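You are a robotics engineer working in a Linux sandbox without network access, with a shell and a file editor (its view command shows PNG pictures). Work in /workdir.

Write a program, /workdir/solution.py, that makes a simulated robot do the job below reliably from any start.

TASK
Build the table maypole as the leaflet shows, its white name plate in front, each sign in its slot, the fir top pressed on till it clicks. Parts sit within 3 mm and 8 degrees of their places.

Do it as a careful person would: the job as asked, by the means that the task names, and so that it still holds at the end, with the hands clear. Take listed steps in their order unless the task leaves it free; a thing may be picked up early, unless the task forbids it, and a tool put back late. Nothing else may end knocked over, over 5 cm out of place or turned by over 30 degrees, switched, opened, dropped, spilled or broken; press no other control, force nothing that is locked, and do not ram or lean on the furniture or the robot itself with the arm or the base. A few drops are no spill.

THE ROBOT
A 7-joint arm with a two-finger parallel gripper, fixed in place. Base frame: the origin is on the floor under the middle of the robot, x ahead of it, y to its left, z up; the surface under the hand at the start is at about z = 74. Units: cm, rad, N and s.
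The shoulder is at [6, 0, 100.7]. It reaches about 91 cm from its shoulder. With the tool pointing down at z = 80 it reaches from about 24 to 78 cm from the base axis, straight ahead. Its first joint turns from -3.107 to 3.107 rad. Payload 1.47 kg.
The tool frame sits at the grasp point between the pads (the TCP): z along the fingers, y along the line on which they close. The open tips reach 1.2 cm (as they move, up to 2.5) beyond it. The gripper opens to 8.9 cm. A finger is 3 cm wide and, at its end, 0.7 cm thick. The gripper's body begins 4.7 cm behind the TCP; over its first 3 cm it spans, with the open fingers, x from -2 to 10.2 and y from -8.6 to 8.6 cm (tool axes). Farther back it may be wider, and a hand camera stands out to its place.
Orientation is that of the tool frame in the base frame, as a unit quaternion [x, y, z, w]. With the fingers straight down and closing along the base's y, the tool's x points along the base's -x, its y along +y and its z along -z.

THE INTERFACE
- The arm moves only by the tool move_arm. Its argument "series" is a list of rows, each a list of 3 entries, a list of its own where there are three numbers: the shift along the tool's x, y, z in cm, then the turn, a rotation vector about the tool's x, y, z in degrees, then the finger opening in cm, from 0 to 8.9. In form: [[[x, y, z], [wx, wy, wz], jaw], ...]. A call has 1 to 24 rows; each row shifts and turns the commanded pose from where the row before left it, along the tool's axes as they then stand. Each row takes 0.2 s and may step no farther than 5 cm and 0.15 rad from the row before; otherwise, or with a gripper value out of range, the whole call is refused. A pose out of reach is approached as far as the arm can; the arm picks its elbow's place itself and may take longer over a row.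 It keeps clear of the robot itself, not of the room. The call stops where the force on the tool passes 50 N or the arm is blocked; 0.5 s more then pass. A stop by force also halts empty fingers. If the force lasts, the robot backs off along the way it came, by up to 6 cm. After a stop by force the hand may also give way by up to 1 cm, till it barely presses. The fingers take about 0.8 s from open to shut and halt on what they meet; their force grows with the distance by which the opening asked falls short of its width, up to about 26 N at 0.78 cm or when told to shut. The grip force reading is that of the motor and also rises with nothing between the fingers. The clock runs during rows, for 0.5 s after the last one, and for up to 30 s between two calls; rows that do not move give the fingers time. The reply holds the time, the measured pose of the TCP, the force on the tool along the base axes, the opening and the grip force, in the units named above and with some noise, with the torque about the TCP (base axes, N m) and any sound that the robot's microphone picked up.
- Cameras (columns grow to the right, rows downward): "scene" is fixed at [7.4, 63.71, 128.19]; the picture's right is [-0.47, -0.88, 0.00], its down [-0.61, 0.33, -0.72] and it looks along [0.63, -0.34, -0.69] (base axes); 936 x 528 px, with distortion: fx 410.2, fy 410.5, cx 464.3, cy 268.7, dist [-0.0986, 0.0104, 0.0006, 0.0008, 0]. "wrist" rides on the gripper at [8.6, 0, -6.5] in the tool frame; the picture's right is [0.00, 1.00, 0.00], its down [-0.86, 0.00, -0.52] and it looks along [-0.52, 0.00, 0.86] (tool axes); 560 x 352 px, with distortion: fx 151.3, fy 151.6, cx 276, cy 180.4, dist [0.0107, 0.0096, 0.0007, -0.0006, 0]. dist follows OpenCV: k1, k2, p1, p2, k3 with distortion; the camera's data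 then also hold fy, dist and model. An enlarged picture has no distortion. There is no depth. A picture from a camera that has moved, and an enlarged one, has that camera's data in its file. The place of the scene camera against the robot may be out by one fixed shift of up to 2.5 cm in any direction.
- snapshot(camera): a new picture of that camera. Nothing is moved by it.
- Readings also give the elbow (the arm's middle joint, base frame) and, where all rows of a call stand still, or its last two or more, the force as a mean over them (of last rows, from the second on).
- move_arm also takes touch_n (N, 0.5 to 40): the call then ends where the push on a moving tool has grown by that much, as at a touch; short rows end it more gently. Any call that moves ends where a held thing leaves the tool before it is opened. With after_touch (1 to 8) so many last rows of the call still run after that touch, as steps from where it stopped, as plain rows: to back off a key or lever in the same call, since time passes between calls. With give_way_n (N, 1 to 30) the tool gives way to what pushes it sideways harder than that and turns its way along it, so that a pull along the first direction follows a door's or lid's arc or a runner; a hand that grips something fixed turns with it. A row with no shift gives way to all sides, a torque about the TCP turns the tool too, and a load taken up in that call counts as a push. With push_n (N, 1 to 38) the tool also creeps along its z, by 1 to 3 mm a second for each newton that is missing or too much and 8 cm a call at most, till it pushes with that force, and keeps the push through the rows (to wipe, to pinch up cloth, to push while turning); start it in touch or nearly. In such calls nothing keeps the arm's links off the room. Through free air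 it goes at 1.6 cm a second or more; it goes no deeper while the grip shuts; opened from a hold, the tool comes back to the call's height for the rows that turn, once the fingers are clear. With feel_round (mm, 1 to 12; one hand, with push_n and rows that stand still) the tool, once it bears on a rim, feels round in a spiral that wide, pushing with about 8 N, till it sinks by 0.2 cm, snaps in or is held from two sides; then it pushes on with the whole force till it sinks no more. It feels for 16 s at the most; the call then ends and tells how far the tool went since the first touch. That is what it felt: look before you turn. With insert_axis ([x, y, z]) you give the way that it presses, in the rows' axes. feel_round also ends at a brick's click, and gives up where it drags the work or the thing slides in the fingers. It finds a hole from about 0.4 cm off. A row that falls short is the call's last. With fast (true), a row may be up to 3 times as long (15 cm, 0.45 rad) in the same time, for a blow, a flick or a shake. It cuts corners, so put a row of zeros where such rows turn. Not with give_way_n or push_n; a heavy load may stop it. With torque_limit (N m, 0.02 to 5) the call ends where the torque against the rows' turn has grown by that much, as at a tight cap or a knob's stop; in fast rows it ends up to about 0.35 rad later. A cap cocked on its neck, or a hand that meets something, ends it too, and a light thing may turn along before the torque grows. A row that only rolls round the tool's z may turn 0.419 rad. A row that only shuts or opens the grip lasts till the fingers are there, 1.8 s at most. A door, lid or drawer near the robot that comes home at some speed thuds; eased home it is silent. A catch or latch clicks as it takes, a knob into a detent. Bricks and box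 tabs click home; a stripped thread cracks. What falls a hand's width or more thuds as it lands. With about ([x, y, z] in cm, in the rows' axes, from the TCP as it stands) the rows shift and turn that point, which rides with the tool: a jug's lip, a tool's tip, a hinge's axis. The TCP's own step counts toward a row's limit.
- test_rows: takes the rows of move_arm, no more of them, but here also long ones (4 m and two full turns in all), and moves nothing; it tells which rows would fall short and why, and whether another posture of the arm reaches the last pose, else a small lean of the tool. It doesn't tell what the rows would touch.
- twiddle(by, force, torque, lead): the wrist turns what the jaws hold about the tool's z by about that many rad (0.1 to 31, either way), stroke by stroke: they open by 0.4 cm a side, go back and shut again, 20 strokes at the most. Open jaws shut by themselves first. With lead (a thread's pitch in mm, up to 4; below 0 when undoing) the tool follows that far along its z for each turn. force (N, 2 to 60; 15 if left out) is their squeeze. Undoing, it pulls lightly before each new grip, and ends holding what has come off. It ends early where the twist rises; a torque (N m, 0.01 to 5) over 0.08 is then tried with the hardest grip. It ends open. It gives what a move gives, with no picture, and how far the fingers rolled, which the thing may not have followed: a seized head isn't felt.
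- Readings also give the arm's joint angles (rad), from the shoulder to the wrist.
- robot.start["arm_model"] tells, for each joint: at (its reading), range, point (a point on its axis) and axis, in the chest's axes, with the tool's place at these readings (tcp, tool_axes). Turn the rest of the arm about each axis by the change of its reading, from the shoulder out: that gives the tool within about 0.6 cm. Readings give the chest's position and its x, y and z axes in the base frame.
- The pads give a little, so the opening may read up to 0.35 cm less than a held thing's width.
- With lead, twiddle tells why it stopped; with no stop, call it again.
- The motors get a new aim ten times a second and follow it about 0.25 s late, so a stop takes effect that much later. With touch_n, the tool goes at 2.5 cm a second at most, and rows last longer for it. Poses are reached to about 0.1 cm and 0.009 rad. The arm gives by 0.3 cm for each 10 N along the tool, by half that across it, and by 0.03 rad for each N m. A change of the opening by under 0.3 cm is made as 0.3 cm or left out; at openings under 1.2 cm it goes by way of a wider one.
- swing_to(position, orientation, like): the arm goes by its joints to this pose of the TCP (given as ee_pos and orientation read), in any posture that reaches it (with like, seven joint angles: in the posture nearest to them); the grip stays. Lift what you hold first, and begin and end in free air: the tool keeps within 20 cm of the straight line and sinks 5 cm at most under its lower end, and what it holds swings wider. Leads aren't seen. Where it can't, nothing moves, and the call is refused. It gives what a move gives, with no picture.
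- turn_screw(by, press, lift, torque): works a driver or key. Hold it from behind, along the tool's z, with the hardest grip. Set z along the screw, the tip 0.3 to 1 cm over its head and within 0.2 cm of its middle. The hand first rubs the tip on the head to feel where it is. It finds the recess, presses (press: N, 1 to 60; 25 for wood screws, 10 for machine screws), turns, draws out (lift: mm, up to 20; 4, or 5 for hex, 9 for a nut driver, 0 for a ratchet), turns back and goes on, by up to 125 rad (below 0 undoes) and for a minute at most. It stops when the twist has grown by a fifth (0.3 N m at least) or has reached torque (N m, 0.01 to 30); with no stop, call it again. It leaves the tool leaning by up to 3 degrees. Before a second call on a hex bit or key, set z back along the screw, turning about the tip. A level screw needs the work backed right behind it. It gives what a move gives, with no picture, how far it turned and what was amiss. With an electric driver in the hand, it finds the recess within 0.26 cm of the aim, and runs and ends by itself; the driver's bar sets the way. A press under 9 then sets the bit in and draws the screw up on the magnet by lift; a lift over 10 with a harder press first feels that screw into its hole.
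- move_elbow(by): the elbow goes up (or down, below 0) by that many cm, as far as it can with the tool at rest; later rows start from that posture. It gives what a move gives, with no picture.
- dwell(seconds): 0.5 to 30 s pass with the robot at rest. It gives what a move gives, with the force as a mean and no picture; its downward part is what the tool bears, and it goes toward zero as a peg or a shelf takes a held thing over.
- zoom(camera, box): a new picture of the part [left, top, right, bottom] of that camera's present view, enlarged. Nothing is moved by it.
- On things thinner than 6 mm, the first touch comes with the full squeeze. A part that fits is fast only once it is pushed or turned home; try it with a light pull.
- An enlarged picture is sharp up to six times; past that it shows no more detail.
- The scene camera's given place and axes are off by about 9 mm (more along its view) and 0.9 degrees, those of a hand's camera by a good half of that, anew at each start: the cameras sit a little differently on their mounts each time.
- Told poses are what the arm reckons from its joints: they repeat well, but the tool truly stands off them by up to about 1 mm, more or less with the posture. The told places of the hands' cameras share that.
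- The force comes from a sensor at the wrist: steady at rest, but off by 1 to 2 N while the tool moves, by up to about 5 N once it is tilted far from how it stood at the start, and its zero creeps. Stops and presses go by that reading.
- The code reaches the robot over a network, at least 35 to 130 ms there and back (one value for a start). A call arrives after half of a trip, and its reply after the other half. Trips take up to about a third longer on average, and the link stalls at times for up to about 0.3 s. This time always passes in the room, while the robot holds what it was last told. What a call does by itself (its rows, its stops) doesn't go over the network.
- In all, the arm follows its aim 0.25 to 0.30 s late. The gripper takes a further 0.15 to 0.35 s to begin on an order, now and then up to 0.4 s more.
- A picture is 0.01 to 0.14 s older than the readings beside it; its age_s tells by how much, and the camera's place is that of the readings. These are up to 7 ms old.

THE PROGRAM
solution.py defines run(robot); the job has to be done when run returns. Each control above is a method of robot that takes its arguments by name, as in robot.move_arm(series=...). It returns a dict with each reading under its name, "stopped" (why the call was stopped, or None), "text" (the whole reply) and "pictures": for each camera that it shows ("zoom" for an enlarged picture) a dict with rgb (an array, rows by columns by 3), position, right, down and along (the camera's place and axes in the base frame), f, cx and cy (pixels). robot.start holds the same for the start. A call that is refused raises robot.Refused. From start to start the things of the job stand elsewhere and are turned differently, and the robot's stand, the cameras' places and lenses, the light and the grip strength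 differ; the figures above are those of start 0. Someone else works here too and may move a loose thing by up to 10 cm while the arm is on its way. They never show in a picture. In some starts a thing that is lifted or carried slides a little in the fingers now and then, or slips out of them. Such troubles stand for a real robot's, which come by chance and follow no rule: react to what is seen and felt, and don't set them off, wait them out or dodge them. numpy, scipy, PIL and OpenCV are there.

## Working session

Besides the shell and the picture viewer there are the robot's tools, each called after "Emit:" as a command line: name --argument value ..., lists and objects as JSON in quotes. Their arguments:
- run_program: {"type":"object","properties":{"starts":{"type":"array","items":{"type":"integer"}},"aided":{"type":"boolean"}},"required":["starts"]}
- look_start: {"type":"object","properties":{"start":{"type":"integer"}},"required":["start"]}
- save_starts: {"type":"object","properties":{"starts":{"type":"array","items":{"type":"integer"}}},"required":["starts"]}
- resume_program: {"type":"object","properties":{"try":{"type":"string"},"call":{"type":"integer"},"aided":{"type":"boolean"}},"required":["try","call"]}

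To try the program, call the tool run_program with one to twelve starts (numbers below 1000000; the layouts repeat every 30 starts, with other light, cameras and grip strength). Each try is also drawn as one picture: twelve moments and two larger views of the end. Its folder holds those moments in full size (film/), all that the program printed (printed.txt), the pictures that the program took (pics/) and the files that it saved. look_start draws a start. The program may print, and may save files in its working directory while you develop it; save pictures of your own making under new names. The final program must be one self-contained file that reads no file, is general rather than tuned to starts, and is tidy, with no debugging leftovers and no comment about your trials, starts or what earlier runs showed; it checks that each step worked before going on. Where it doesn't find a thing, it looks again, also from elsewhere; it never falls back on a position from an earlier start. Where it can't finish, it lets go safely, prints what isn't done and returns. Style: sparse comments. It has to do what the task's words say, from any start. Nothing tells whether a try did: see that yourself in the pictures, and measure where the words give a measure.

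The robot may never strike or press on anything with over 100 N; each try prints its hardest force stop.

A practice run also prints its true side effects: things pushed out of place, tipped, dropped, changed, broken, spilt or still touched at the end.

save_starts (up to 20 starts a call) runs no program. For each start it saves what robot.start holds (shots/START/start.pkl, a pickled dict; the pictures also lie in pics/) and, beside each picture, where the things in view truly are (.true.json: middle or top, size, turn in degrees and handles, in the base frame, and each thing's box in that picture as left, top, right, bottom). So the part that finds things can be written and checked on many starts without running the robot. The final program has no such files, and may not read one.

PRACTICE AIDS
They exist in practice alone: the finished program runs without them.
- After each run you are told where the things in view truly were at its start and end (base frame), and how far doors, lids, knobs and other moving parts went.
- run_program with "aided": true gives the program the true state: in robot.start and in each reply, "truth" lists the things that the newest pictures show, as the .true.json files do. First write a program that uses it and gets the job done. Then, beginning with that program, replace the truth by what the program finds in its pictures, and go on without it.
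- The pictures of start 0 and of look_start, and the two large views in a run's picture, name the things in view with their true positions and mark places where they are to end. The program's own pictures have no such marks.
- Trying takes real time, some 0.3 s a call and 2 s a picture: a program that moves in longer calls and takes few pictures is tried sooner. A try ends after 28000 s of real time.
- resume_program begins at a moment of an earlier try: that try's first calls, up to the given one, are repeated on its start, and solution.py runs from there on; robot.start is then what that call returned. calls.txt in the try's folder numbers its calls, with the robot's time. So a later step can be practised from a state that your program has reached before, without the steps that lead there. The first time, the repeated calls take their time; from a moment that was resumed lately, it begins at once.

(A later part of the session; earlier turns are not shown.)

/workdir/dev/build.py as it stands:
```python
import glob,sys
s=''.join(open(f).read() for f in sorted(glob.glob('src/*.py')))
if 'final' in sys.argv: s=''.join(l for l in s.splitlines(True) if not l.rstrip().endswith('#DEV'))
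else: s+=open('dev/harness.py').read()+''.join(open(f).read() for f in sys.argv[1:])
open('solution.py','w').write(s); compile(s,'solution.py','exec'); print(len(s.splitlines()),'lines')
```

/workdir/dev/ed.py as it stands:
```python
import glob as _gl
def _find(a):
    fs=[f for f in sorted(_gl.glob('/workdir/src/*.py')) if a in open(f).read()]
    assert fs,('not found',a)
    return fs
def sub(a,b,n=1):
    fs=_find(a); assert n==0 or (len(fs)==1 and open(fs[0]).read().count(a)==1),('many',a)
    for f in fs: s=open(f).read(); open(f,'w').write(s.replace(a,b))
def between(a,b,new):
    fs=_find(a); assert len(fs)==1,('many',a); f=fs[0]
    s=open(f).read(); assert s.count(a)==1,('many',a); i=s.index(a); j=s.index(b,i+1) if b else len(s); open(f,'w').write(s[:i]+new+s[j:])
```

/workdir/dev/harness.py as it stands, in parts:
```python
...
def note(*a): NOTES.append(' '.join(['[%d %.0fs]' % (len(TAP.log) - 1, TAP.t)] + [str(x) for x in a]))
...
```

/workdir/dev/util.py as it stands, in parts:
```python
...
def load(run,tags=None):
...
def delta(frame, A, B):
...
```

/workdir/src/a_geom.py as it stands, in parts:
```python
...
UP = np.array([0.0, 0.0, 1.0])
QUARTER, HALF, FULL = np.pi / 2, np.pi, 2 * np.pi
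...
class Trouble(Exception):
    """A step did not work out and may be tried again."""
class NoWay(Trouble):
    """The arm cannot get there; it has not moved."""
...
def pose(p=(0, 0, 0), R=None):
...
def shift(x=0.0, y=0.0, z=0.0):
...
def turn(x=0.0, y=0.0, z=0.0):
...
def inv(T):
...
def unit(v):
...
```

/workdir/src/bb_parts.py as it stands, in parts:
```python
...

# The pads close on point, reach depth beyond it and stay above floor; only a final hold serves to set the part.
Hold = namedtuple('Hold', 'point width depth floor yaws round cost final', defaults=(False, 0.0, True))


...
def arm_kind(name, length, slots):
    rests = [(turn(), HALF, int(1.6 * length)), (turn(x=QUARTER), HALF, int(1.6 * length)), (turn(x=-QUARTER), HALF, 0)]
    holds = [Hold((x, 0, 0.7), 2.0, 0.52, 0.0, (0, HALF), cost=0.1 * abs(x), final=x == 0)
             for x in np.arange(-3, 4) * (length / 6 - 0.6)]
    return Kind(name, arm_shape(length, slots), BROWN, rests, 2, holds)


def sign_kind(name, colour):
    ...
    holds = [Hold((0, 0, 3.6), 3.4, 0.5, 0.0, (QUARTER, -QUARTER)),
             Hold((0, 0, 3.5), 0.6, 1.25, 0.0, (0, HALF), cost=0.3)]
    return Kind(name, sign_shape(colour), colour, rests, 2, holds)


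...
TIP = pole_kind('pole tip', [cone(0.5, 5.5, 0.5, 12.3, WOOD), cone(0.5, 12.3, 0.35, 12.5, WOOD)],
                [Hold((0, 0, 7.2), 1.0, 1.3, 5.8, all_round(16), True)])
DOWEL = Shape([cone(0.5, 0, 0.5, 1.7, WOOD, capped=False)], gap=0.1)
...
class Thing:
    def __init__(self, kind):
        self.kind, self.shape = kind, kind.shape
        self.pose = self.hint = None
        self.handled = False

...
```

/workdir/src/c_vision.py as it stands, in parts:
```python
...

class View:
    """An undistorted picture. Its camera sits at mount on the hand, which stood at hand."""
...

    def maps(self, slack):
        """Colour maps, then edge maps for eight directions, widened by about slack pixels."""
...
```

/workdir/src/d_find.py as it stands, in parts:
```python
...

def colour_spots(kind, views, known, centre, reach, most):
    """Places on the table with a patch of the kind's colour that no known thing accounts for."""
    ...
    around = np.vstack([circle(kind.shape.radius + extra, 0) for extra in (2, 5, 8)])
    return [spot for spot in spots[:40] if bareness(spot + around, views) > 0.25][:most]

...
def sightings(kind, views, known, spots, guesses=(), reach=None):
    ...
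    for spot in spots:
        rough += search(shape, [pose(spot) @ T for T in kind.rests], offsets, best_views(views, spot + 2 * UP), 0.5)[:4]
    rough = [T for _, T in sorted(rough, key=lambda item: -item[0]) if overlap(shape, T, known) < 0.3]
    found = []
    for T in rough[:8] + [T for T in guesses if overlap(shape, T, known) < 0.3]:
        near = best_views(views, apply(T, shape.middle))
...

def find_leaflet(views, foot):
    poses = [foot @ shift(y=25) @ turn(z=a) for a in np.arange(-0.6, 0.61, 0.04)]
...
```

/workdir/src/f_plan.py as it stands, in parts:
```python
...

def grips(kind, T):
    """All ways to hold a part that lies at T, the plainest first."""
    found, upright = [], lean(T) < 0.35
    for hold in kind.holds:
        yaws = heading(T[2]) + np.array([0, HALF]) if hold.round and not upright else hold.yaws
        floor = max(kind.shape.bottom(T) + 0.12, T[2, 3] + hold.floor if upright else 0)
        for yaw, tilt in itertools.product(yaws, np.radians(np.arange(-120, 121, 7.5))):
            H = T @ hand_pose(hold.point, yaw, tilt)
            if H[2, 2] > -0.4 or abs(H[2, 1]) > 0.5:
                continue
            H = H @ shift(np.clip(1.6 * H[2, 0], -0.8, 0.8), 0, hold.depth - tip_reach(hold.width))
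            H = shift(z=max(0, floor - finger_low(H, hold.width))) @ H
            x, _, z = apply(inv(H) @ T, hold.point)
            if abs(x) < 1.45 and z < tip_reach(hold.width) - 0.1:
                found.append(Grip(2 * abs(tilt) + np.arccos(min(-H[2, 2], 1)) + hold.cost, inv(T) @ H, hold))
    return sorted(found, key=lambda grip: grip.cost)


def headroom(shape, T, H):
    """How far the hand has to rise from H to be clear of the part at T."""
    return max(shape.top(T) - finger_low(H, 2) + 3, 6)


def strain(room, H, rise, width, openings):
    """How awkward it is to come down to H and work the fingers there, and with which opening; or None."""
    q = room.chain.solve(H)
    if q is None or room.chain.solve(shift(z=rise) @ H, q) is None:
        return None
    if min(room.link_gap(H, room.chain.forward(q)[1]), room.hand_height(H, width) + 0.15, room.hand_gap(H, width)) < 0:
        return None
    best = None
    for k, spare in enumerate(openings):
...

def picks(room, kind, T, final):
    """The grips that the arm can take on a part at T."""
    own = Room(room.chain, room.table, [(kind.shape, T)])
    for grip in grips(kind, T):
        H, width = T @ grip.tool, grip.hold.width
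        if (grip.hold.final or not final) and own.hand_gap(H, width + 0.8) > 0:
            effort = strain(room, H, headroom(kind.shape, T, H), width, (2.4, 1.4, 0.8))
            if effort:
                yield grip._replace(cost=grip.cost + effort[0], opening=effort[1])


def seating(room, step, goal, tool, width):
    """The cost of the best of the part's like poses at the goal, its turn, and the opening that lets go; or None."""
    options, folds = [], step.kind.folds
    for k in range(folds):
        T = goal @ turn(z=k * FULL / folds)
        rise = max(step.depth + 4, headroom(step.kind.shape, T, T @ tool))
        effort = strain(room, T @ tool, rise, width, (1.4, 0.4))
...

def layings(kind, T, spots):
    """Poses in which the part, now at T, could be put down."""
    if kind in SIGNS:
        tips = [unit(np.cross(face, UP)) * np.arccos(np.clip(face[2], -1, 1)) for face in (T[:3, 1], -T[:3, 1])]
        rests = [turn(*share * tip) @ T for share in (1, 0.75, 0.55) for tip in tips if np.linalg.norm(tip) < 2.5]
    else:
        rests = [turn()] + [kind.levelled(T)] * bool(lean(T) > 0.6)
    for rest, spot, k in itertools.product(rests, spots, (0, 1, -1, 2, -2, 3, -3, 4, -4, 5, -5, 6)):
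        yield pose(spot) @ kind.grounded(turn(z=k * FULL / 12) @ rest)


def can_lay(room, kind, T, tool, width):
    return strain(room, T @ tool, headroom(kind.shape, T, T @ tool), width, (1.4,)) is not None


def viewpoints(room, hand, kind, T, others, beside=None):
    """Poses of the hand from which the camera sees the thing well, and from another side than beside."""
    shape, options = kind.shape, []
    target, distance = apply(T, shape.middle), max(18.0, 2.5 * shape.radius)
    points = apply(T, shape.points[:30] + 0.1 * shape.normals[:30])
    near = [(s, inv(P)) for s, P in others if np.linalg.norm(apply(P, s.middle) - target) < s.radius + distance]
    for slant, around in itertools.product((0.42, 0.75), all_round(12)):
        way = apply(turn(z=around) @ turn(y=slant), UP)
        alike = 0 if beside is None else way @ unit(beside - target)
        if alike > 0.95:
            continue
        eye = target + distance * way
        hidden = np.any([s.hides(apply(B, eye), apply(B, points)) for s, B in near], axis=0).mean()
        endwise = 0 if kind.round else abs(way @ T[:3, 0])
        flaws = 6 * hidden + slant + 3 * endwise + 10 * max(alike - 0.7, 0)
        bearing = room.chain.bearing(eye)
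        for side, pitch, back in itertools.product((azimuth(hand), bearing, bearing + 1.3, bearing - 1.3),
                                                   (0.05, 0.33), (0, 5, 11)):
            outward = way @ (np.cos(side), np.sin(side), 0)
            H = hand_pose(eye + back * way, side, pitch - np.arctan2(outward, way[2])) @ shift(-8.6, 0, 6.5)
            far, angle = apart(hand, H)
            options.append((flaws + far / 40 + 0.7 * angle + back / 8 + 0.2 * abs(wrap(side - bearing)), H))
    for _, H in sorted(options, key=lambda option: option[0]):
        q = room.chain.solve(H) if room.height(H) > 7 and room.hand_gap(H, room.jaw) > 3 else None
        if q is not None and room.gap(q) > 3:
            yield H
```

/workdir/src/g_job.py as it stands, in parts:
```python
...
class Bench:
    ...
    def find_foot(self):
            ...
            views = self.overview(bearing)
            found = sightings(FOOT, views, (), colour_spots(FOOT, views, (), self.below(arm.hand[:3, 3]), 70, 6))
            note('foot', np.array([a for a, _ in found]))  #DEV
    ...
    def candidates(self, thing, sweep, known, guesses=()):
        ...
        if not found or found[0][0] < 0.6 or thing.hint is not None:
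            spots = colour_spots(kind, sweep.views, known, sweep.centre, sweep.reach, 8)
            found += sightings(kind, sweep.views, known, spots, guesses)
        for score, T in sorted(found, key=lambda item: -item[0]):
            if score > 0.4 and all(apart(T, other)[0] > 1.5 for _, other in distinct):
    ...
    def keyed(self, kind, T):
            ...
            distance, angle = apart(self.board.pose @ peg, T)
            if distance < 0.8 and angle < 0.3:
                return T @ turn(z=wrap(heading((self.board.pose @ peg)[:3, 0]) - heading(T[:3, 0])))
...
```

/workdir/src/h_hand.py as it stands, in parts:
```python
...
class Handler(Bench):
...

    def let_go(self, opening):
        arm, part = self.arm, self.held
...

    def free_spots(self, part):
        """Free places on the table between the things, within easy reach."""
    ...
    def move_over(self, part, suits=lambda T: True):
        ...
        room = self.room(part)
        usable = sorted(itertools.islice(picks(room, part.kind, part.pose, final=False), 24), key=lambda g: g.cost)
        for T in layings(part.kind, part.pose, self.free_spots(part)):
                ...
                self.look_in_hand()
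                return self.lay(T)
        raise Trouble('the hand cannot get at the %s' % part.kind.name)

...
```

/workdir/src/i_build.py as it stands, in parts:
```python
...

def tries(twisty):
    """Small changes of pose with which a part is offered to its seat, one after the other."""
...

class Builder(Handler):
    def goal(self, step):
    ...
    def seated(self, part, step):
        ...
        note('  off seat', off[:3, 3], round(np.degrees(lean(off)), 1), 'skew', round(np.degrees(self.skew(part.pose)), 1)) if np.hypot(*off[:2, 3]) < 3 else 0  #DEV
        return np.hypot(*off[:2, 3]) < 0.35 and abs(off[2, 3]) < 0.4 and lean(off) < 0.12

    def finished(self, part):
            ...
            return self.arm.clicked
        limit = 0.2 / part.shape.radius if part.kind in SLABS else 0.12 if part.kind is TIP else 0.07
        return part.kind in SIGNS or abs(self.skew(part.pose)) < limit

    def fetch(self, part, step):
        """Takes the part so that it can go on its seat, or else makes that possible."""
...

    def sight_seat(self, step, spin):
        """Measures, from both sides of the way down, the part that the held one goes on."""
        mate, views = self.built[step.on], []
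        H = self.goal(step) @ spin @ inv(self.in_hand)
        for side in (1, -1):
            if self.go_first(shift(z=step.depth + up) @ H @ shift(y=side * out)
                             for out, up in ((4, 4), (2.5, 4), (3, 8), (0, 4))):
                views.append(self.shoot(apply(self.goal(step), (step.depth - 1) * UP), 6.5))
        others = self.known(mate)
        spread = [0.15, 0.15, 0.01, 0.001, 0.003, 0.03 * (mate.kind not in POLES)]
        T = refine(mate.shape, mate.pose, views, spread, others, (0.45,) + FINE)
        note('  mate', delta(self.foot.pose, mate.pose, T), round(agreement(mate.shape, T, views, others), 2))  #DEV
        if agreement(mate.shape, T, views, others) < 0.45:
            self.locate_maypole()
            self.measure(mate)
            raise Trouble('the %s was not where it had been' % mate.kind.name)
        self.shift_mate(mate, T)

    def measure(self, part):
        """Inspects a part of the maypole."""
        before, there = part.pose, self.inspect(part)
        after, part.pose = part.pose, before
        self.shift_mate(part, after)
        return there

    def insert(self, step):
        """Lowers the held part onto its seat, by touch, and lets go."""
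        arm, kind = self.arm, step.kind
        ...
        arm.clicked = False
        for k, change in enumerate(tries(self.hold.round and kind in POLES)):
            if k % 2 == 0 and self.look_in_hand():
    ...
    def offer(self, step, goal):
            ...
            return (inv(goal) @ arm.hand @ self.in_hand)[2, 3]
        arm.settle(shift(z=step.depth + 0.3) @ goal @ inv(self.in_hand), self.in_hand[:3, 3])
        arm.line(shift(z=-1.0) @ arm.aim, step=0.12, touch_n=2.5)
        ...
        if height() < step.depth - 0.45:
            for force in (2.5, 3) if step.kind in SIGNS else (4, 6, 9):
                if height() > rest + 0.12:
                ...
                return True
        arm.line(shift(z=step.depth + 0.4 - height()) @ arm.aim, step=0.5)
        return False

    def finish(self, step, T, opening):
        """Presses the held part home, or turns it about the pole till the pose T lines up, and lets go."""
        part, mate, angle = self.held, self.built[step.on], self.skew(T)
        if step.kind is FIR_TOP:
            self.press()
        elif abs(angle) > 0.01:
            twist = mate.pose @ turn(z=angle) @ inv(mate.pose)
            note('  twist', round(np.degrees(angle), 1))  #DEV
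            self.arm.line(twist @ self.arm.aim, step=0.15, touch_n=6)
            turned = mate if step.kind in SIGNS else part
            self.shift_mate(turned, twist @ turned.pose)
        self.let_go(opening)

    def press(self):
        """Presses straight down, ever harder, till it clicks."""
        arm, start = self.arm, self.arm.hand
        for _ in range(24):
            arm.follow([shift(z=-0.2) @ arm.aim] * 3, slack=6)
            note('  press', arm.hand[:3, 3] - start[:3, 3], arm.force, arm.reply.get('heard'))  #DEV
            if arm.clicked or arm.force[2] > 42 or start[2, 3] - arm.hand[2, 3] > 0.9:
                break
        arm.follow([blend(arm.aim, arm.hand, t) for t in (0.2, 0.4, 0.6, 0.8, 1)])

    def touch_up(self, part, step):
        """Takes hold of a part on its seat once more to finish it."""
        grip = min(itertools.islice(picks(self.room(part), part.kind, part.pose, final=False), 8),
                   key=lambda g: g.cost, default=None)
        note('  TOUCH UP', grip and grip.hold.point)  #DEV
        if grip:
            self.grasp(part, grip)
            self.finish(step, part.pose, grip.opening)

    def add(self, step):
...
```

```bash
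cd /workdir && python3 - <<'E'
exec(open('dev/ed.py').read())
# A. geometry-only sight
between('class View:','    def maps(self, slack):','''class Sight:
    """What a camera would take in that sits at mount on the hand, with the hand at that pose and holding load."""

    def __init__(self, picture, hand, mount, jaw, load=None):
        self.hand, self.mount, self.jaw, self.load = hand, mount, jaw, load
        self.f, self.centre = picture['f'], np.array([picture['cx'], picture['cy']])
        self.size = np.array(picture['rgb'].shape[1::-1])

    @property
    def camera(self):
        return self.hand @ self.mount

    def project(self, points):
        p = apply(inv(self.camera), points)
        return self.centre + self.f * p[..., :2] / np.maximum(p[..., 2:], 0.01)

    def inside(self, pixels, margin=2):
        return np.all((pixels > margin) & (pixels < self.size - 1 - margin), axis=-1)

    def scale(self, point):
        """Pixels to the cm at that point."""
        return self.f / max(apply(inv(self.camera), point)[2], 1.0)


class View(Sight):
    """An undistorted picture."""

    def __init__(self, picture, hand, mount, table_colour, jaw):
        super().__init__(picture, hand, mount, jaw)
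        self.image = cv2.GaussianBlur(picture['rgb'].astype(np.float32) / np.float32(table_colour), (0, 0), 0.7)
        self.colours = colour_maps(self.image)
        level = np.sqrt(cv2.blur(self.image.mean(2), (9, 9)) + 0.1)[..., None]
        self.gx = cv2.Scharr(self.image, cv2.CV_32F, 1, 0) / (32 * level)
        self.gy = cv2.Scharr(self.image, cv2.CV_32F, 0, 1) / (32 * level)
        self.spread = {}

''')
between('    def sight_seat(self','    def measure(self','''    def sight_seat(self, step, spin):
        """Measures, from both sides of the way down, the part that the held one goes on."""
        mate, views = self.built[step.on], []
        others, mouth = self.known(mate), apply(self.goal(step), step.depth * UP)
        H = shift(z=step.depth + 4) @ self.goal(step) @ spin @ inv(self.in_hand)

        def merit(P):
            sight = Sight(self.eyes.lens, P, self.eyes.mount, self.arm.width, (self.held.shape, self.in_hand))
            points, _, _, _, weight, _ = outline(mate.shape, mate.pose, sight, others)
            near = np.exp(-np.sum((apply(mate.pose, points) - mouth) ** 2, axis=1) / 9)
            return np.log(weight @ near + 0.01) - 0.06 * apart(H, P)[0]
        for side in (1, -1):
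            poses = [shift(z=up) @ H @ shift(x, side * y, -back)
                     for up, x, y, back in itertools.product((0, -5), (0, -4, -8), (3.5, 7), (0, 4, 9))]
            if self.go_first(sorted(poses, key=merit, reverse=True)):
                views.append(self.shoot(mouth - UP, 6.5))
        spread = [0.15, 0.15, 0.01, 0.001, 0.003, 0.03 * (mate.kind not in POLES)]
        T = refine(mate.shape, mate.pose, views, spread, others, (0.45,) + FINE)
        note('  mate', delta(self.foot.pose, mate.pose, T), round(agreement(mate.shape, T, views, others), 2), *[np.round((inv(H) @ v.hand)[:3, 3]) for v in views])  #DEV
        if agreement(mate.shape, T, views, others) > 0.45:
            self.shift_mate(mate, T)
        elif not self.measure(mate):
            self.set_aside()
            self.locate_maypole()
            raise Trouble('the %s was not where it had been' % mate.kind.name)

''')
sub('''        self.kind, self.shape = kind, kind.shape
''','''        self.kind = kind
        self.shape = Shape(kind.shape.solids) if kind is TIP else kind.shape  # followed by its outline alone
''')
# B. press
between('    def finish(self','    def touch_up(self','''    def finish(self, step, T, opening):
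        """Turns the held part about the pole till the pose T lines up, and lets go."""
        part, mate, angle = self.held, self.built[step.on], self.skew(T)
        if abs(angle) > 0.01 and part.kind is not FIR_TOP:
            twist = mate.pose @ turn(z=angle) @ inv(mate.pose)
            note('  twist', round(np.degrees(angle), 1))  #DEV
            self.arm.line(twist @ self.arm.aim, step=0.15, touch_n=6)
            turned = mate if part.kind in SIGNS else part
            self.shift_mate(turned, twist @ turned.pose)
        self.let_go(opening)

    def press(self, part):
        """Presses the part down with the tips of the shut fingers, ever harder, till it clicks."""
        arm, tips = self.arm, tip_reach(0) * UP
        top = apply(part.pose, part.shape.top(pose()) * UP)
        arm.set_jaw(0)
        if not self.go_first(hand_pose(top + 3 * UP, side, tilt) @ pose(-tips) for tilt in (0, 0.15, 0.3)
                             for side in (azimuth(arm.aim), arm.chain.bearing(top))):
            raise NoWay('the hand cannot get over the %s' % part.kind.name)
        arm.settle(shift(z=-2.4) @ arm.aim, tips)
        arm.line(shift(z=-1.6) @ arm.aim, step=0.12, touch_n=2.5)
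        start = arm.hand
        note('  touch top', apply(arm.hand, tips) - top)  #DEV
        for _ in range(24):
            moved = arm.follow([shift(z=-0.2) @ arm.aim] * 3, slack=6)
            note('  press', arm.hand[:3, 3] - start[:3, 3], arm.force, arm.width, arm.reply.get('heard'))  #DEV
            if arm.clicked or not moved or arm.force[2] > 43 or start[2, 3] - arm.hand[2, 3] > 1.2:
                break
        arm.follow([blend(arm.aim, arm.hand, t) for t in (0.2, 0.4, 0.6, 0.8, 1)])
        self.back_off()

''')
sub('''        """Takes hold of a part on its seat once more to finish it."""
''','''        """Presses a part on its seat home, or takes hold of it once more to line it up."""
        if part.kind is FIR_TOP:
            return self.press(part)
''')
between('        limit = 0.2 / part.shape.radius','    def fetch','''        limit = 0.2 / part.shape.radius if part.kind in SLABS else 0.1
        return part.kind in (*SIGNS, TIP) or abs(self.skew(part.pose)) < limit

''')
sub('''        return np.hypot(*off[:2, 3]) < 0.35 and abs(off[2, 3]) < 0.4 and lean(off) < 0.12''',
'''        proud = 0.25 * (step.kind in (TIP, FIR_TOP))
        return np.hypot(*off[:2, 3]) < 0.35 and -0.4 < off[2, 3] < 0.28 + proud and lean(off) < 0.12''')
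# C. tab check
between('def tries(twisty)','class Builder','''def tries(side, twisty):
    """Small changes of pose with which a part is offered to its seat; the place is least sure towards side."""
    shifts = np.vstack([circle(0.11, 0, 2), circle(0.2, 0, 2), circle(0.12, 0, 6), circle(0.26, 0, 10)])
    turns = [turn(z=0.22 * k) for k in (0, 1, -1, 2, -2, 3, -3)] * twisty
    return [pose()] + turns + [pose(p) for p in apply(turn(z=side), shifts)]


def tab_shows(before, after, in_hand):
    """Whether the end of the held sign's tab is still to be seen in the second view as it was in the first."""
    corners = apply(before.hand @ in_hand, box(1.45, 0.6, -0.1, 0.45, ANY).corners)
    region = cv2.fillConvexPoly(np.zeros(before.image.shape[:2]), cv2.convexHull(np.int32(before.project(corners))), 1)
    tab = region * (before.colours[WOOD] > 0.5)
    same = np.abs(np.log((after.image + 0.05) / (before.image + 0.05))).max(2) < 0.3
    note('  tab', round(tab.sum() / region.sum(), 2), round(np.sum(tab * same) / (tab.sum() + 1), 2))  #DEV
    return np.sum(tab * same) > 0.5 * tab.sum() + 0.01 * region.sum()


''')
sub('''tries(self.hold.round and kind in POLES)''','''tries(azimuth(inv(self.in_hand)), self.hold.round and kind in POLES)''')
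between('''        arm.settle(shift(z=step.depth + 0.3) @ goal''','''            for force in (2.5, 3)''','''
        def look_at_tab():
            return self.eyes.shoot((arm.hand @ self.in_hand)[:3, 3], 2.5) if step.kind in SIGNS else None
        arm.settle(shift(z=step.depth + 0.3) @ goal @ inv(self.in_hand), self.in_hand[:3, 3])
        before = look_at_tab()
        arm.line(shift(z=-1.0) @ arm.aim, step=0.12, touch_n=2.5)
        note('  peck', (inv(goal) @ arm.hand @ self.in_hand)[:3, 3] - step.depth * UP, arm.force)  #DEV
        missed = before and tab_shows(before, look_at_tab(), self.in_hand)  # a cross arm tips too easily to be felt
        rest = 0.25 * (step.kind is FIR_TOP)
        if height() < step.depth - 0.45 and not missed:
''')
sub('''        arm.line(shift(z=step.depth + 0.4 - height()) @ arm.aim, step=0.5)''','''        arm.line(shift(z=step.depth + 0.4 - height()) @ arm.aim, step=0.3)''')
# D. holder
sub('''            spots = colour_spots(kind, sweep.views, known, sweep.centre, sweep.reach, 8)
            found += sightings(kind, sweep.views, known, spots, guesses)
''','''            spots = colour_spots(kind, sweep.views, known, sweep.centre, sweep.reach)
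            spots = [spot for spot in spots if np.linalg.norm((spot - self.arm.chain.shoulder)[:2]) < 88]
            found += sightings(kind, sweep.views, known, spots[:8], guesses)
        if kind is HOLDER:
            signs = [other.shape for other in self.things if other.kind in SIGNS and not other.handled]
            found = [(score * stocked(T, signs, sweep.views), T) for score, T in found]
''')
sub('known, centre, reach, most):','known, centre, reach):')
sub('if bareness(spot + around, views) > 0.25][:most]','if bareness(spot + around, views) > 0.25]')
sub('self.below(arm.hand[:3, 3]), 70, 6))','self.below(arm.hand[:3, 3]), 70)[:6])')
sub('''def find_leaflet(''','''def stocked(holder, signs, views):
    """From 0.6 to 1: how far the views show the signs in the slots of a holder at that pose."""
    near = best_views(views, holder[:3, 3])
    fits = [search(sign, [holder @ slot for slot in HOLDER_SLOTS], np.zeros((1, 3)), near, 0.5)[0][0] for sign in signs]
    return np.clip(0.5 + np.mean(fits or 1), 0.6, 1)


def find_leaflet(''')
sub('''best_views(views, spot + 2 * UP), 0.5)[:4]''','''best_views(views, spot + 2 * UP), 0.5)[:3]''')
sub('for T in rough[:8] +','for T in rough[:9] +')
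# E. keyed
sub('if distance < 0.8 and angle < 0.3:','if distance < 0.8 and angle < QUARTER / 2:')
# F. more holds
sub('''# The pads close on point, reach depth beyond it and stay above floor; only a final hold serves to set the part.
Hold = namedtuple('Hold', 'point width depth floor yaws round cost final', defaults=(False, 0.0, True))''',
'''# The pads close on point, reach depth beyond it and stay above floor; only a final hold serves to set the part.
# The hand comes from the part's top, or from the side that a roll about the part's x axis leads to.
Hold = namedtuple('Hold', 'point width depth floor yaws round cost final roll', defaults=(False, 0.0, True, 0.0))''')
between('''    holds = [Hold((x, 0, 0.7), 2.0''','''    return Kind(name, arm_shape''','''    places = np.arange(-3, 4) * (length / 6 - 0.6)
    holds = [Hold((x, 0, 0.7), 2.0, 0.52, 0.0, (0, HALF), cost=0.1 * abs(x), final=x == 0) for x in places]
    holds += [Hold((x, -0.5 * way, 0.59), 1.2, 0.35, 0.0, (0, HALF), cost=0.1 * abs(x), final=False, roll=way * QUARTER)
              for x in places for way in (1, -1)]
''')
sub('''(0, HALF), cost=0.3)]
''','''(0, HALF), cost=0.8)]
    holds += [Hold((0, 0, 2.49), 5.0, 0.5, 0.0, (0, HALF), cost=5, final=False, roll=roll) for roll in (QUARTER, -QUARTER)]
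''')
sub('''                [Hold((0, 0, 7.2), 1.0, 1.3, 5.8, all_round(16), True)])''','''                [Hold((0, 0, 7.2), 1.0, 1.3, 5.8, all_round(16), True),
                 Hold((0, 0, 4.4), 2.2, 1.2, 0.0, all_round(8), True, 1.0)])''')
between('def grips(kind, T):','def headroom','''def grips(kind, T):
    """All ways to hold a part that lies at T, the plainest first."""
    found, upright = [], lean(T) < 0.35
    for hold in kind.holds:
        yaws = heading(T[2]) + np.array([0, HALF]) if hold.round and not upright else hold.yaws
        floor = max(kind.shape.bottom(T) + 0.12, T[2, 3] + hold.floor if upright else 0)
        for yaw, tilt in itertools.product(yaws, np.radians(np.arange(-120, 121, 7.5))):
            plain = T @ pose(hold.point) @ turn(x=hold.roll) @ hand_pose(0, yaw, tilt)
            if plain[2, 2] > -0.4 or abs(plain[2, 1]) > 0.6:
                continue
            plain = plain @ shift(np.clip(1.6 * plain[2, 0], -0.8, 0.8), 0, hold.depth - tip_reach(hold.width))
            plain = shift(z=max(0, floor - finger_low(plain, hold.width))) @ plain
            cost = 2 * abs(tilt) + np.arccos(min(-plain[2, 2], 1)) + hold.cost
            for aside, short in itertools.product((0, 0.7, -0.7), (0, 0.4, 0.8)):
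                tool = inv(T) @ plain @ shift(aside, 0, -short)
                x, _, z = apply(inv(tool), hold.point)
                if abs(x) < 1.45 - abs(aside) / 2 and z < tip_reach(hold.width) - 0.1:
                    scant = hold._replace(final=False) if aside or short else hold
                    found.append(Grip(cost + 2 * abs(aside) + 3 * short, tool, scant))
    return sorted(found, key=lambda grip: grip.cost)


''')
between('def layings(kind','def viewpoints','''def layings(kind, T, spots):
    """Poses in which the part, now at T, could be put down; a flat one may be left to tip onto its face."""
    if kind.folds == 2:
        normal = T[:3, 1 if kind in SIGNS else 2]
        tips = sorted((unit(np.cross(face, UP)) * np.arccos(np.clip(face[2], -1, 1)) for face in (normal, -normal)
                       if face[2] > -0.8), key=np.linalg.norm)
        rests = [turn(*share * tip) @ T for share in (1, 0.75, 0.55) for tip in tips]
    else:
        rests = [turn()] + [kind.levelled(T)] * bool(lean(T) > 0.6)
    for rest, spot, k in itertools.product(rests, spots, (0, 1, -1, 2, -2, 3, -3, 4, -4, 5, -5, 6)):
        yield pose(spot) @ kind.grounded(turn(z=k * FULL / 12) @ rest)


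def can_lay(room, kind, T, tool, width):
    fall = max(room.table + 0.05 - finger_low(T @ tool, width + 1.4), 0)
    H = shift(z=fall) @ T @ tool
    return fall < (0.1 if kind.round else 1) and strain(room, H, headroom(kind.shape, T, H), width, (1.4,)) is not None


def shoves(room, shape, T, others, area):
    """Pairs of poses between which the shut fingers would push the part at T into the open, the best first."""
    cloud, middle, plans = apply(T, shape.cloud), apply(T, shape.middle), []
    own, plan = Room(room.chain, room.table, [(shape, T)]), cKDTree(room.cloud[:, :2])
    for way in circle(1, 0, 16):
        for length in range(1, 10):
            end = pose(length * way + 0.2 * UP) @ T
            if overlap(shape, end, others) > overlap(shape, T, others) + 0.02:
                break
            if length > 1 and area.find_simplex((middle + (length + 2) * way)[:2]) >= 0:
                space = np.minimum(plan.query((cloud + length * way)[:, :2])[0], 4)
                plans.append((space.min() + space.mean() - 0.2 * length, way, length))
    for _, way, length in sorted(plans, key=lambda item: -item[0]):
        for low, tilt, side in itertools.product(np.arange(shape.bottom(T) + 0.15, shape.top(T) - 0.25, 0.4),
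                                                 (0, 0.4, -0.4, 0.8), heading(way) + np.array(all_round(4))):
            met = cloud[(cloud[:, 2] > low) & (np.abs((cloud - middle) @ np.cross(UP, way)) < 1.7)]
            behind = middle + (((met - middle) @ way).min(initial=0) - 2) * way
            H = hand_pose(behind, side, tilt) @ shift(z=-tip_reach(0))
            H = shift(z=low - finger_low(H, 0)) @ H
            path = [pose(s * way) @ H for s in np.linspace(0, length + 1, length + 1)]
            if len(met) and own.hand_gap(H, 0) > 0 and all(room.hand_gap(P, 0) > 0.05 for P in path):
                if all(strain(room, P, 7, 0, (0,)) for P in (H, path[-1])):
                    yield H, path[-1]


''')
between('    def let_go(self','    def free_spots','''    def let_go(self, opening, back=0.0):
        arm, part = self.arm, self.held
        self.check_hold()
        part.pose = arm.hand @ self.in_hand
        arm.set_jaw(opening)
        self.held = None
        if back:
            arm.line(arm.aim @ shift(z=-back), step=0.3, touch_n=8)
        self.back_off()

    def lay(self, T, height=4.0):
        """Puts the held part down at T."""
        arm, opening = self.arm, self.arm.width + 1.4
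        self.go(shift(z=height) @ T @ inv(self.in_hand))
        way = min(height + 0.6, finger_low(arm.aim, opening) - self.table - 0.05)
        arm.line(shift(z=-way) @ arm.aim, step=0.3, touch_n=3)
        self.let_go(opening, back=1.5)

    def shove(self, part):
        """Pushes a part that the fingers cannot get round into the open."""
        arm = self.arm
        for start, end in itertools.islice(shoves(self.room(part), part.shape, part.pose, self.known(part), self.area), 8):
            arm.set_jaw(0)
            if self.go_first([shift(z=7) @ start]):
                note('  SHOVE', start[:3, 3], (end - start)[:3, 3], start[:3, 2])  #DEV
                if arm.line(start, step=0.5, touch_n=4):
                    arm.line(end, step=0.3, touch_n=4)
                    arm.line(pose(0.6 * unit((start - end)[:3, 3])) @ arm.aim)
                    part.pose = pose((arm.hand - start)[:3, 3]) @ part.pose
                part.handled = True
                self.back_off()
                return part.lose()
        raise Trouble('the hand cannot get at the %s' % part.kind.name)

''')
sub('''                return self.lay(T)
        raise Trouble('the hand cannot get at the %s' % part.kind.name)''','''                return self.lay(T)
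        self.shove(part)''')
E
grep -n "rough = \[T for" -B3 -A3 src/d_find.py | cut -c1-140; python3 dev/build.py
```

```text
99-    offsets = grid(axis, axis, (0, 1.3, 2.3) if kind.holds else (0,))
100-    for spot in spots:
101-        rough += search(shape, [pose(spot) @ T for T in kind.rests], offsets, best_views(views, spot + 2 * UP), 0.5)[:3]
102:    rough = [T for _, T in sorted(rough, key=lambda item: -item[0]) if overlap(shape, T, known) < 0.3]
103-    found = []
104-    for T in rough[:9] + [T for T in guesses if overlap(shape, T, known) < 0.3]:
105-        near = best_views(views, apply(T, shape.middle))
1971 lines
```

```bash
cd /workdir && python3 - <<'E'
exec(open('dev/ed.py').read())
between('            plain = T @ pose(hold.point)','def headroom','''            H = T @ pose(hold.point) @ turn(x=hold.roll) @ hand_pose(0, yaw, tilt)
            if H[2, 2] < -0.4 and abs(H[2, 1]) < 0.6:
                H = H @ shift(np.clip(1.6 * H[2, 0], -0.8, 0.8), 0, hold.depth - tip_reach(hold.width))
                H = shift(z=max(0, floor - finger_low(H, hold.width))) @ H
                found.append(Grip(2 * abs(tilt) + np.arccos(min(-H[2, 2], 1)) + hold.cost, inv(T) @ H, hold))
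    return sorted(found, key=lambda grip: grip.cost)


''')
between('def picks(room','def seating','''def picks(room, kind, T, final):
    """The grips that the arm can take on a part at T; a scant one will do if it is not the final one."""
    own = Room(room.chain, room.table, [(kind.shape, T)])
    for grip in grips(kind, T):
        hold = grip.hold
        for short, aside in [(0, 0)] * bool(hold.final) if final else itertools.product((0, 0.4, 0.8), (0, 0.7, -0.7)):
            tool = grip.tool @ shift(aside, 0, -short)
            x, _, z = apply(inv(tool), hold.point)
            on_pads = abs(x) < 1.45 - abs(aside) / 2 and z < tip_reach(hold.width) - 0.1
            if on_pads and own.hand_gap(T @ tool, hold.width + 0.8) > 0:
                effort = strain(room, T @ tool, headroom(kind.shape, T, T @ tool), hold.width, (2.4, 1.4, 0.8))
                if effort:
                    yield Grip(grip.cost + effort[0] + 2 * abs(aside) + 3 * short, tool, hold, effort[1])
                    break


''')
sub('final=False), 24), key','final=False), 40), key')
sub('''    q = room.chain.solve(H)
    if q is None or room.chain.solve(shift(z=rise) @ H, q) is None:
        return None
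    if min(room.link_gap(H, room.chain.forward(q)[1]), room.hand_height(H, width) + 0.15, room.hand_gap(H, width)) < 0:
        return None
''','''    q = room.chain.solve(H) if room.hand_height(H, width) > -0.15 and room.hand_gap(H, width) > 0 else None
    if q is None or room.chain.solve(shift(z=rise) @ H, q) is None or room.link_gap(H, room.chain.forward(q)[1]) < 0:
        return None
''')
E
python3 dev/build.py
```

```text
1967 lines
```

Emit:
run_program --starts '[2,3,4,5,14,7]' --aided true

```text
start 2: the program ran to its end; ended at 930 s after 710 calls; force stops 0; side effects: none; picture: runs/017_start2/film.png
truly, at the start (base frame, cm): striped pole section middle [23.1, 43.7, 79.4], turned 123.0 degrees; long cross arm middle [19.3, 44.9, 74.6], turned -24.0 degrees; striped pole section middle [12.8, 68.9, 78.2], turned 130.0 degrees; short cross arm middle [26.8, 61.1, 74.6], turned 157.0 degrees; striped pole tip middle [35.5, 65.6, 81.4], turned -44.0 degrees; blue stein sign middle [57.2, 16.5, 77.0], turned -51.0 degrees; yellow skep sign middle [48.0, 17.7, 77.0], turned -51.0 degrees; white heart sign middle [61.6, 11.3, 77.0], turned -51.0 degrees; green fir sign middle [56.6, 7.2, 77.0], turned -51.0 degrees; red bell sign middle [52.3, 12.4, 77.0], turned -51.0 degrees; black flower sign middle [52.9, 21.8, 77.0], turned -51.0 degrees; large wreath middle [36.4, 27.2, 75.4], turned -149.0 degrees; small wreath middle [64.3, 29.2, 75.4], turned -70.0 degrees; little fir top middle [68.4, 8.0, 75.3], turned 140.0 degrees; maypole foot middle [41.0, 42.4, 76.1], turned -45.0 degrees; peg board middle [35.5, 65.6, 75.2], turned -44.0 degrees
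truly, at the end (base frame, cm): striped pole section middle [41.0, 42.4, 80.6], turned 135.0 degrees; long cross arm middle [41.0, 42.4, 82.5], turned -45.0 degrees; striped pole section middle [41.0, 42.4, 87.3], turned 135.0 degrees; short cross arm middle [41.0, 42.4, 89.2], turned 135.0 degrees; striped pole tip middle [41.0, 42.4, 96.0], turned -45.0 degrees; blue stein sign middle [34.7, 48.7, 84.5], turned -45.0 degrees; yellow skep sign middle [37.7, 45.7, 84.5], turned -44.0 degrees; white heart sign middle [44.3, 39.2, 84.5], turned -45.0 degrees; green fir sign middle [47.4, 36.1, 84.5], turned -44.0 degrees; red bell sign middle [37.7, 45.6, 91.2], turned -45.0 degrees; black flower sign middle [44.3, 39.1, 91.2], turned -45.0 degrees; large wreath middle [41.1, 42.4, 96.7], turned -135.0 degrees; small wreath middle [41.1, 42.4, 99.5], turned -45.0 degrees; little fir top middle [41.0, 42.4, 103.8], turned -33.0 degrees

start 3: the program ran to its end; ended at 1020 s after 828 calls; force stops 0; side effects: mp tree is still touched; picture: runs/017_start3/film.png
truly, at the start (base frame, cm): striped pole section middle [11.6, 53.2, 78.2], turned -109.0 degrees; long cross arm middle [23.6, 33.8, 74.6], turned -43.0 degrees; striped pole section middle [8.3, 61.7, 78.2], turned 158.0 degrees; short cross arm middle [5.5, 53.4, 74.6], turned -39.0 degrees; striped pole tip middle [24.7, 55.4, 81.4], turned -65.0 degrees; blue stein sign middle [45.2, 19.6, 77.0], turned -44.0 degrees; yellow skep sign middle [35.9, 19.8, 77.0], turned -44.0 degrees; white heart sign middle [50.1, 14.9, 77.0], turned -44.0 degrees; green fir sign middle [45.6, 10.3, 77.0], turned -44.0 degrees; red bell sign middle [40.8, 15.1, 77.0], turned -44.0 degrees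; black flower sign middle [40.3, 24.4, 77.0], turned -44.0 degrees; large wreath middle [54.3, 34.1, 75.4], turned -143.0 degrees; small wreath middle [69.4, 7.7, 75.4], turned 110.0 degrees; little fir top middle [71.3, 24.3, 75.3], turned 8.0 degrees; peg board middle [24.7, 55.4, 75.2], turned -65.0 degrees; maypole foot middle [37.5, 38.9, 76.1], turned -45.0 degrees
truly, at the end (base frame, cm): striped pole section middle [37.5, 38.9, 80.6], turned -135.0 degrees; long cross arm middle [37.4, 38.9, 82.5], turned -45.0 degrees; short cross arm middle [37.4, 39.0, 89.2], turned -44.0 degrees; striped pole tip middle [37.5, 39.0, 96.0], turned -44.0 degrees; blue stein sign middle [31.1, 45.3, 84.5], turned -45.0 degrees; yellow skep sign middle [34.2, 42.2, 84.5], turned -45.0 degrees; green fir sign middle [43.8, 32.5, 84.5], turned -46.0 degrees; red bell sign middle [34.1, 42.2, 91.2], turned -43.0 degrees; black flower sign middle [40.7, 35.8, 91.2], turned -44.0 degrees; large wreath middle [37.4, 39.0, 96.7], turned -140.0 degrees; small wreath middle [37.4, 39.0, 99.5], turned 135.0 degrees; little fir top middle [40.8, 40.5, 108.9], turned 127.0 degrees; maypole foot middle [37.5, 38.9, 76.1], turned -45.0 degrees; peg board middle [24.7, 55.4, 75.2], turned -65.0 degrees; leaflet middle [67.5, 55.8, 87.3], turned -42.0 degrees; sign holder middle [43.0, 17.3, 74.8], turned -44.0 degrees

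start 4: the program ran to its end; ended at 1012 s after 824 calls; force stops 0; side effects: none; picture: runs/017_start4/film.png
truly, at the start (base frame, cm): striped pole section middle [11.3, 43.0, 79.4], turned 61.0 degrees; long cross arm middle [9.8, 43.8, 74.6], turned -46.0 degrees; striped pole section middle [26.7, 58.3, 78.2], turned 163.0 degrees; short cross arm middle [23.3, 47.6, 74.6], turned -130.0 degrees; striped pole tip middle [23.7, 69.7, 81.4], turned -59.0 degrees; blue stein sign middle [51.3, 25.4, 77.0], turned -71.0 degrees; yellow skep sign middle [43.0, 29.7, 77.0], turned -71.0 degrees; white heart sign middle [53.5, 19.0, 77.0], turned -71.0 degrees; green fir sign middle [47.5, 16.9, 77.0], turned -71.0 degrees; red bell sign middle [45.2, 23.3, 77.0], turned -71.0 degrees; black flower sign middle [49.1, 31.8, 77.0], turned -71.0 degrees; large wreath middle [76.5, 27.3, 75.4], turned 49.0 degrees; small wreath middle [39.0, 13.8, 75.4], turned -114.0 degrees; little fir top middle [62.6, 17.4, 75.3], turned 29.0 degrees; maypole foot middle [33.9, 42.4, 76.1], turned -45.0 degrees; sign holder middle [48.3, 24.4, 74.8], turned -71.0 degrees
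truly, at the end (base frame, cm): striped pole section middle [33.9, 42.4, 80.6], turned 45.0 degrees; long cross arm middle [33.9, 42.4, 82.5], turned -45.0 degrees; striped pole section middle [33.9, 42.5, 87.3], turned 135.0 degrees; short cross arm middle [33.9, 42.5, 89.2], turned -45.0 degrees; striped pole tip middle [33.9, 42.5, 96.0], turned -47.0 degrees; blue stein sign middle [27.5, 48.8, 84.5], turned -45.0 degrees; yellow skep sign middle [30.6, 45.7, 84.5], turned -45.0 degrees; white heart sign middle [37.1, 39.2, 84.5], turned -47.0 degrees; green fir sign middle [40.2, 36.1, 84.5], turned -46.0 degrees; red bell sign middle [30.6, 45.7, 91.2], turned -45.0 degrees; black flower sign middle [37.1, 39.2, 91.2], turned -47.0 degrees; large wreath middle [33.9, 42.5, 96.7], turned 45.0 degrees; small wreath middle [34.0, 42.5, 99.5], turned -43.0 degrees; little fir top middle [33.9, 42.5, 103.8], turned 139.0 degrees

start 5: the program ran to its end; ended at 941 s after 740 calls; force stops 0; side effects: none; picture: runs/017_start5/film.png
truly, at the start (base frame, cm): striped pole section middle [18.4, 43.1, 78.2], turned 87.0 degrees; long cross arm middle [26.7, 76.0, 74.6], turned -43.0 degrees; striped pole section middle [13.4, 53.7, 78.2], turned 4.0 degrees; short cross arm middle [9.1, 47.8, 74.6], turned 106.0 degrees; striped pole tip middle [21.3, 64.0, 81.4], turned -26.0 degrees; blue stein sign middle [49.5, 23.8, 77.0], turned -18.0 degrees; yellow skep sign middle [41.0, 19.9, 77.0], turned -18.0 degrees; white heart sign middle [55.9, 21.7, 77.0], turned -18.0 degrees; green fir sign middle [53.9, 15.6, 77.0], turned -18.0 degrees; red bell sign middle [47.5, 17.8, 77.0], turned -18.0 degrees; black flower sign middle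 [43.0, 26.0, 77.0], turned -18.0 degrees; large wreath middle [43.1, 54.7, 75.4], turned 136.0 degrees; small wreath middle [26.0, 28.1, 75.4], turned 46.0 degrees; little fir top middle [63.5, 35.5, 76.8], turned -18.0 degrees; maypole foot middle [30.4, 46.0, 76.1], turned -45.0 degrees; peg board middle [21.3, 64.0, 75.2], turned -26.0 degrees
truly, at the end (base frame, cm): striped pole section middle [30.4, 46.0, 80.6], turned 45.0 degrees; long cross arm middle [30.5, 45.9, 82.5], turned 135.0 degrees; striped pole section middle [30.5, 46.0, 87.3], turned -45.0 degrees; short cross arm middle [30.5, 46.0, 89.2], turned 135.0 degrees; striped pole tip middle [30.5, 46.0, 96.0], turned -43.0 degrees; blue stein sign middle [24.1, 52.3, 84.5], turned -45.0 degrees; yellow skep sign middle [27.2, 49.2, 84.5], turned -45.0 degrees; white heart sign middle [33.7, 42.7, 84.5], turned -45.0 degrees; green fir sign middle [36.8, 39.5, 84.5], turned -45.0 degrees; red bell sign middle [27.3, 49.2, 91.2], turned -45.0 degrees; black flower sign middle [33.7, 42.7, 91.2], turned -46.0 degrees; large wreath middle [30.4, 46.0, 96.7], turned 134.0 degrees; small wreath middle [30.5, 46.0, 99.5], turned 45.0 degrees; little fir top middle [30.5, 46.0, 103.8], turned 14.0 degrees

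start 14: the program ran to its end; ended at 954 s after 814 calls; force stops 0; side effects: none; picture: runs/017_start14/film.png
truly, at the start (base frame, cm): striped pole section middle [9.5, 76.4, 78.2], turned -144.0 degrees; long cross arm middle [13.2, 38.2, 74.6], turned 151.0 degrees; striped pole section middle [31.2, 63.5, 78.2], turned -168.0 degrees; short cross arm middle [19.0, 49.5, 74.6], turned -82.0 degrees; striped pole tip middle [18.8, 66.2, 81.4], turned -46.0 degrees; blue stein sign middle [43.0, 25.4, 77.0], turned -19.0 degrees; yellow skep sign middle [34.5, 21.5, 77.0], turned -19.0 degrees; white heart sign middle [49.4, 23.2, 77.0], turned -19.0 degrees; green fir sign middle [47.4, 17.2, 77.0], turned -19.0 degrees; red bell sign middle [40.9, 19.3, 77.0], turned -19.0 degrees; black flower sign middle [36.5, 27.6, 77.0], turned -19.0 degrees; large wreath middle [42.2, 48.0, 75.4], turned -158.0 degrees; small wreath middle [60.9, 9.9, 75.4], turned -130.0 degrees; little fir top middle [59.7, 25.4, 76.8], turned -49.0 degrees; sign holder middle [42.0, 22.4, 74.8], turned -19.0 degrees; maypole foot middle [30.4, 38.9, 76.1], turned -45.0 degrees
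truly, at the end (base frame, cm): striped pole section middle [30.4, 38.9, 87.3], turned 133.0 degrees; long cross arm middle [30.4, 38.9, 82.5], turned 136.0 degrees; striped pole section middle [30.4, 38.9, 80.6], turned 133.0 degrees; short cross arm middle [30.3, 38.9, 89.2], turned -46.0 degrees; striped pole tip middle [30.4, 38.9, 96.0], turned -45.0 degrees; blue stein sign middle [24.0, 45.2, 84.5], turned -45.0 degrees; yellow skep sign middle [27.1, 42.2, 84.5], turned -44.0 degrees; white heart sign middle [33.7, 35.7, 84.5], turned -43.0 degrees; green fir sign middle [36.8, 32.6, 84.5], turned -45.0 degrees; red bell sign middle [27.2, 42.2, 91.2], turned -46.0 degrees; black flower sign middle [33.5, 35.6, 91.2], turned -45.0 degrees; large wreath middle [30.3, 38.9, 96.7], turned -136.0 degrees; small wreath middle [30.4, 39.0, 99.5], turned -45.0 degrees; little fir top middle [30.4, 38.9, 103.8], turned -9.0 degrees

start 7: the program ran to its end; ended at 919 s after 721 calls; force stops 0; side effects: none; picture: runs/017_start7/film.png
truly, at the start (base frame, cm): striped pole section middle [13.4, 49.4, 78.2], turned -144.0 degrees; long cross arm middle [10.2, 60.2, 74.6], turned 69.0 degrees; striped pole section middle [32.9, 73.0, 78.2], turned -89.0 degrees; short cross arm middle [25.2, 50.4, 74.6], turned 58.0 degrees; striped pole tip middle [23.7, 70.1, 81.4], turned -39.0 degrees; blue stein sign middle [59.3, 27.4, 77.0], turned -77.0 degrees; yellow skep sign middle [51.6, 32.7, 77.0], turned -77.0 degrees; white heart sign middle [60.8, 20.8, 77.0], turned -77.0 degrees; green fir sign middle [54.5, 19.4, 77.0], turned -77.0 degrees; red bell sign middle [53.0, 26.0, 77.0], turned -77.0 degrees; black flower sign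 middle [57.8, 34.1, 77.0], turned -77.0 degrees; large wreath middle [85.3, 33.1, 75.4], turned -14.0 degrees; small wreath middle [60.0, 44.7, 75.4], turned -171.0 degrees; little fir top middle [74.8, 21.5, 76.8], turned -30.0 degrees; maypole foot middle [41.0, 42.4, 76.1], turned -45.0 degrees; peg board middle [23.7, 70.1, 75.2], turned -39.0 degrees
truly, at the end (base frame, cm): striped pole section middle [41.0, 42.4, 87.3], turned -135.0 degrees; long cross arm middle [41.0, 42.5, 82.5], turned 135.0 degrees; striped pole section middle [41.0, 42.4, 80.6], turned -45.0 degrees; short cross arm middle [41.0, 42.4, 89.2], turned 135.0 degrees; striped pole tip middle [41.0, 42.4, 96.0], turned -44.0 degrees; blue stein sign middle [34.6, 48.8, 84.5], turned -45.0 degrees; yellow skep sign middle [37.7, 45.7, 84.5], turned -45.0 degrees; white heart sign middle [44.3, 39.2, 84.5], turned -45.0 degrees; green fir sign middle [47.4, 36.1, 84.5], turned -45.0 degrees; red bell sign middle [37.8, 45.7, 91.2], turned -45.0 degrees; black flower sign middle [44.3, 39.1, 91.2], turned -45.0 degrees; large wreath middle [41.0, 42.4, 96.7], turned 45.0 degrees; small wreath middle [41.1, 42.4, 99.5], turned -134.0 degrees; little fir top middle [41.0, 42.4, 103.8], turned 8.0 degrees
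```

```bash
cd /workdir && python3 dev/sum.py 017 10; grep -h " tab " runs/017_*/notes.txt | awk '{printf "%s/%s ",$4,$5}'
```

```text
== runs/017_start2 [710 930s] cpu 132 pecks 15
    short cross a [386 504s] in hand short cross arm 0.90 [41.19 42.55 95.08] lean 0 yaw 135.3 err [-0.01 0.15 0.08] yaw 135.0 tilt 0 SLID [0.9 0.87 0.82] (0.00 0.00 0.20|-0.0 0.2 0.0)
    short cross a [386 504s] >> Trying again: the short cross arm slid in the fingers
    fir top       [708 925s] >> The maypole is built.
== runs/017_start3 [828 1020s] cpu 140 pecks 15
    small wreath  [647 822s] TOUCH UP (0, 0, 2.4)
    fir top       [694 881s] in hand fir top 0.72 [71.4 24.33 78.15] lean 112 yaw -153.8 err [ 0.1 0.03 -0.05] yaw 9.0 tilt 112 SLID [0.67 0.66 0.72] (-0.13 0.09 0.21|-0.1 1.3 0.0)
    fir top       [703 896s] >> Trying again: a pose is out of reach
    fir top       [712 904s] >> Trying again: a pose is out of reach
    fir top       [721 913s] >> Trying again: a pose is out of reach
    fir top       [730 922s] >> Trying again: a pose is out of reach
    fir top       [739 931s] >> Trying again: a pose is out of reach
    fir top       [748 940s] >> Trying again: a pose is out of reach
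    fir top       [757 949s] >> Trying again: a pose is out of reach
    fir top       [766 958s] >> Trying again: a pose is out of reach
    fir top       [827 1019s] >> Stopped: the fir top would not go on.
== runs/017_start4 [824 1012s] cpu 137 pecks 25
    short cross a [431 508s] RELAY [ 7.07 49.42 74.03] 0.0
    pole tip      [634 758s] TOUCH UP (np.float64(4.799999999999999), 0, 0.7)
    fir top       [768 930s] in hand fir top 0.64 [62.63 17.41 79.3 ] lean 113 yaw -112.8 err [0.03 0.11 0. ] yaw 23.0 tilt 112 SLID [0.62 0.62 0.64] (-0.06 0.03 0.21|0.2 0.7 -0.1)
    fir top       [822 1007s] >> The maypole is built.
== runs/017_start5 [740 941s] cpu 142 pecks 14
    pole section  [89 134s] TOUCH UP (0, 0, 7.2)
    long cross ar [119 168s] RELAY [48.81 39.01 73.98] 0.0
    fir top       [739 937s] >> The maypole is built.
== runs/017_start7 [721 919s] cpu 133 pecks 14
    green fir sig [280 367s] in hand green fir sign 0.77 [47.31 36.1 88.4 ] lean 0 yaw -45.1 err [ 0.01 -0. -0. ] yaw -45.0 tilt 0 SLID [0.71 0.77] (-0.00 0.01 0.29|-0.0 -0.1 -0.0)
    green fir sig [280 367s] >> Trying again: the green fir sign slid in the fingers
    green fir sig [290 375s] in hand green fir sign 0.78 [47.23 36.09 88.34] lean 1 yaw -45.1 err [ 0.03 -0.01 0.04] yaw -45.0 tilt 1 SLID [0.72 0.78] (0.00 -0.00 0.31|-0.0 -0.1 -0.0)
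    green fir sig [290 375s] >> Trying again: the green fir sign slid in the fingers
    large wreath  [552 690s] >> Trying again: the large wreath is no longer where it was
    fir top       [720 915s] >> The maypole is built.
== runs/017_start14 [814 954s] cpu 131 pecks 27
    fir top       [812 950s] >> The maypole is built.
0.97/0.39 0.94/0.85 0.94/0.86 0.94/0.92 0.83/0.99 0.94/0.85 0.83/1.0 0.84/0.99 0.92/0.89 0.9/0.91 0.94/0.31 0.09/0.06 0.16/0.0 0.93/0.22 0.89/0.98 0.88/0.96 0.88/0.97 0.87/0.99 0.89/0.33 0.97/0.03 0.95/0.05 0.03/0.0 0.15/0.0 0.93/0.31 0.87/0.45 0.97/0.45 0.94/0.94 0.94/0.9 0.95/0.42 0.11/0.14 0.21/0.16 0.92/0.35 0.25/0.21 0.22/0.84 0.22/0.81 0.22/0.39 0.88/0.28 0.09/0.0 0.12/0.0 0.91/0.17 0.87/0.96 0.85/0.02 0.96/0.32 0.93/0.2 0.07/0.28 0.16/0.01 0.94/0.25 0.89/0.17 0.19/0.17 0.93/0.42 0.14/0.01 0.0/0.0 0.93/0.26 0.9/0.37 
```

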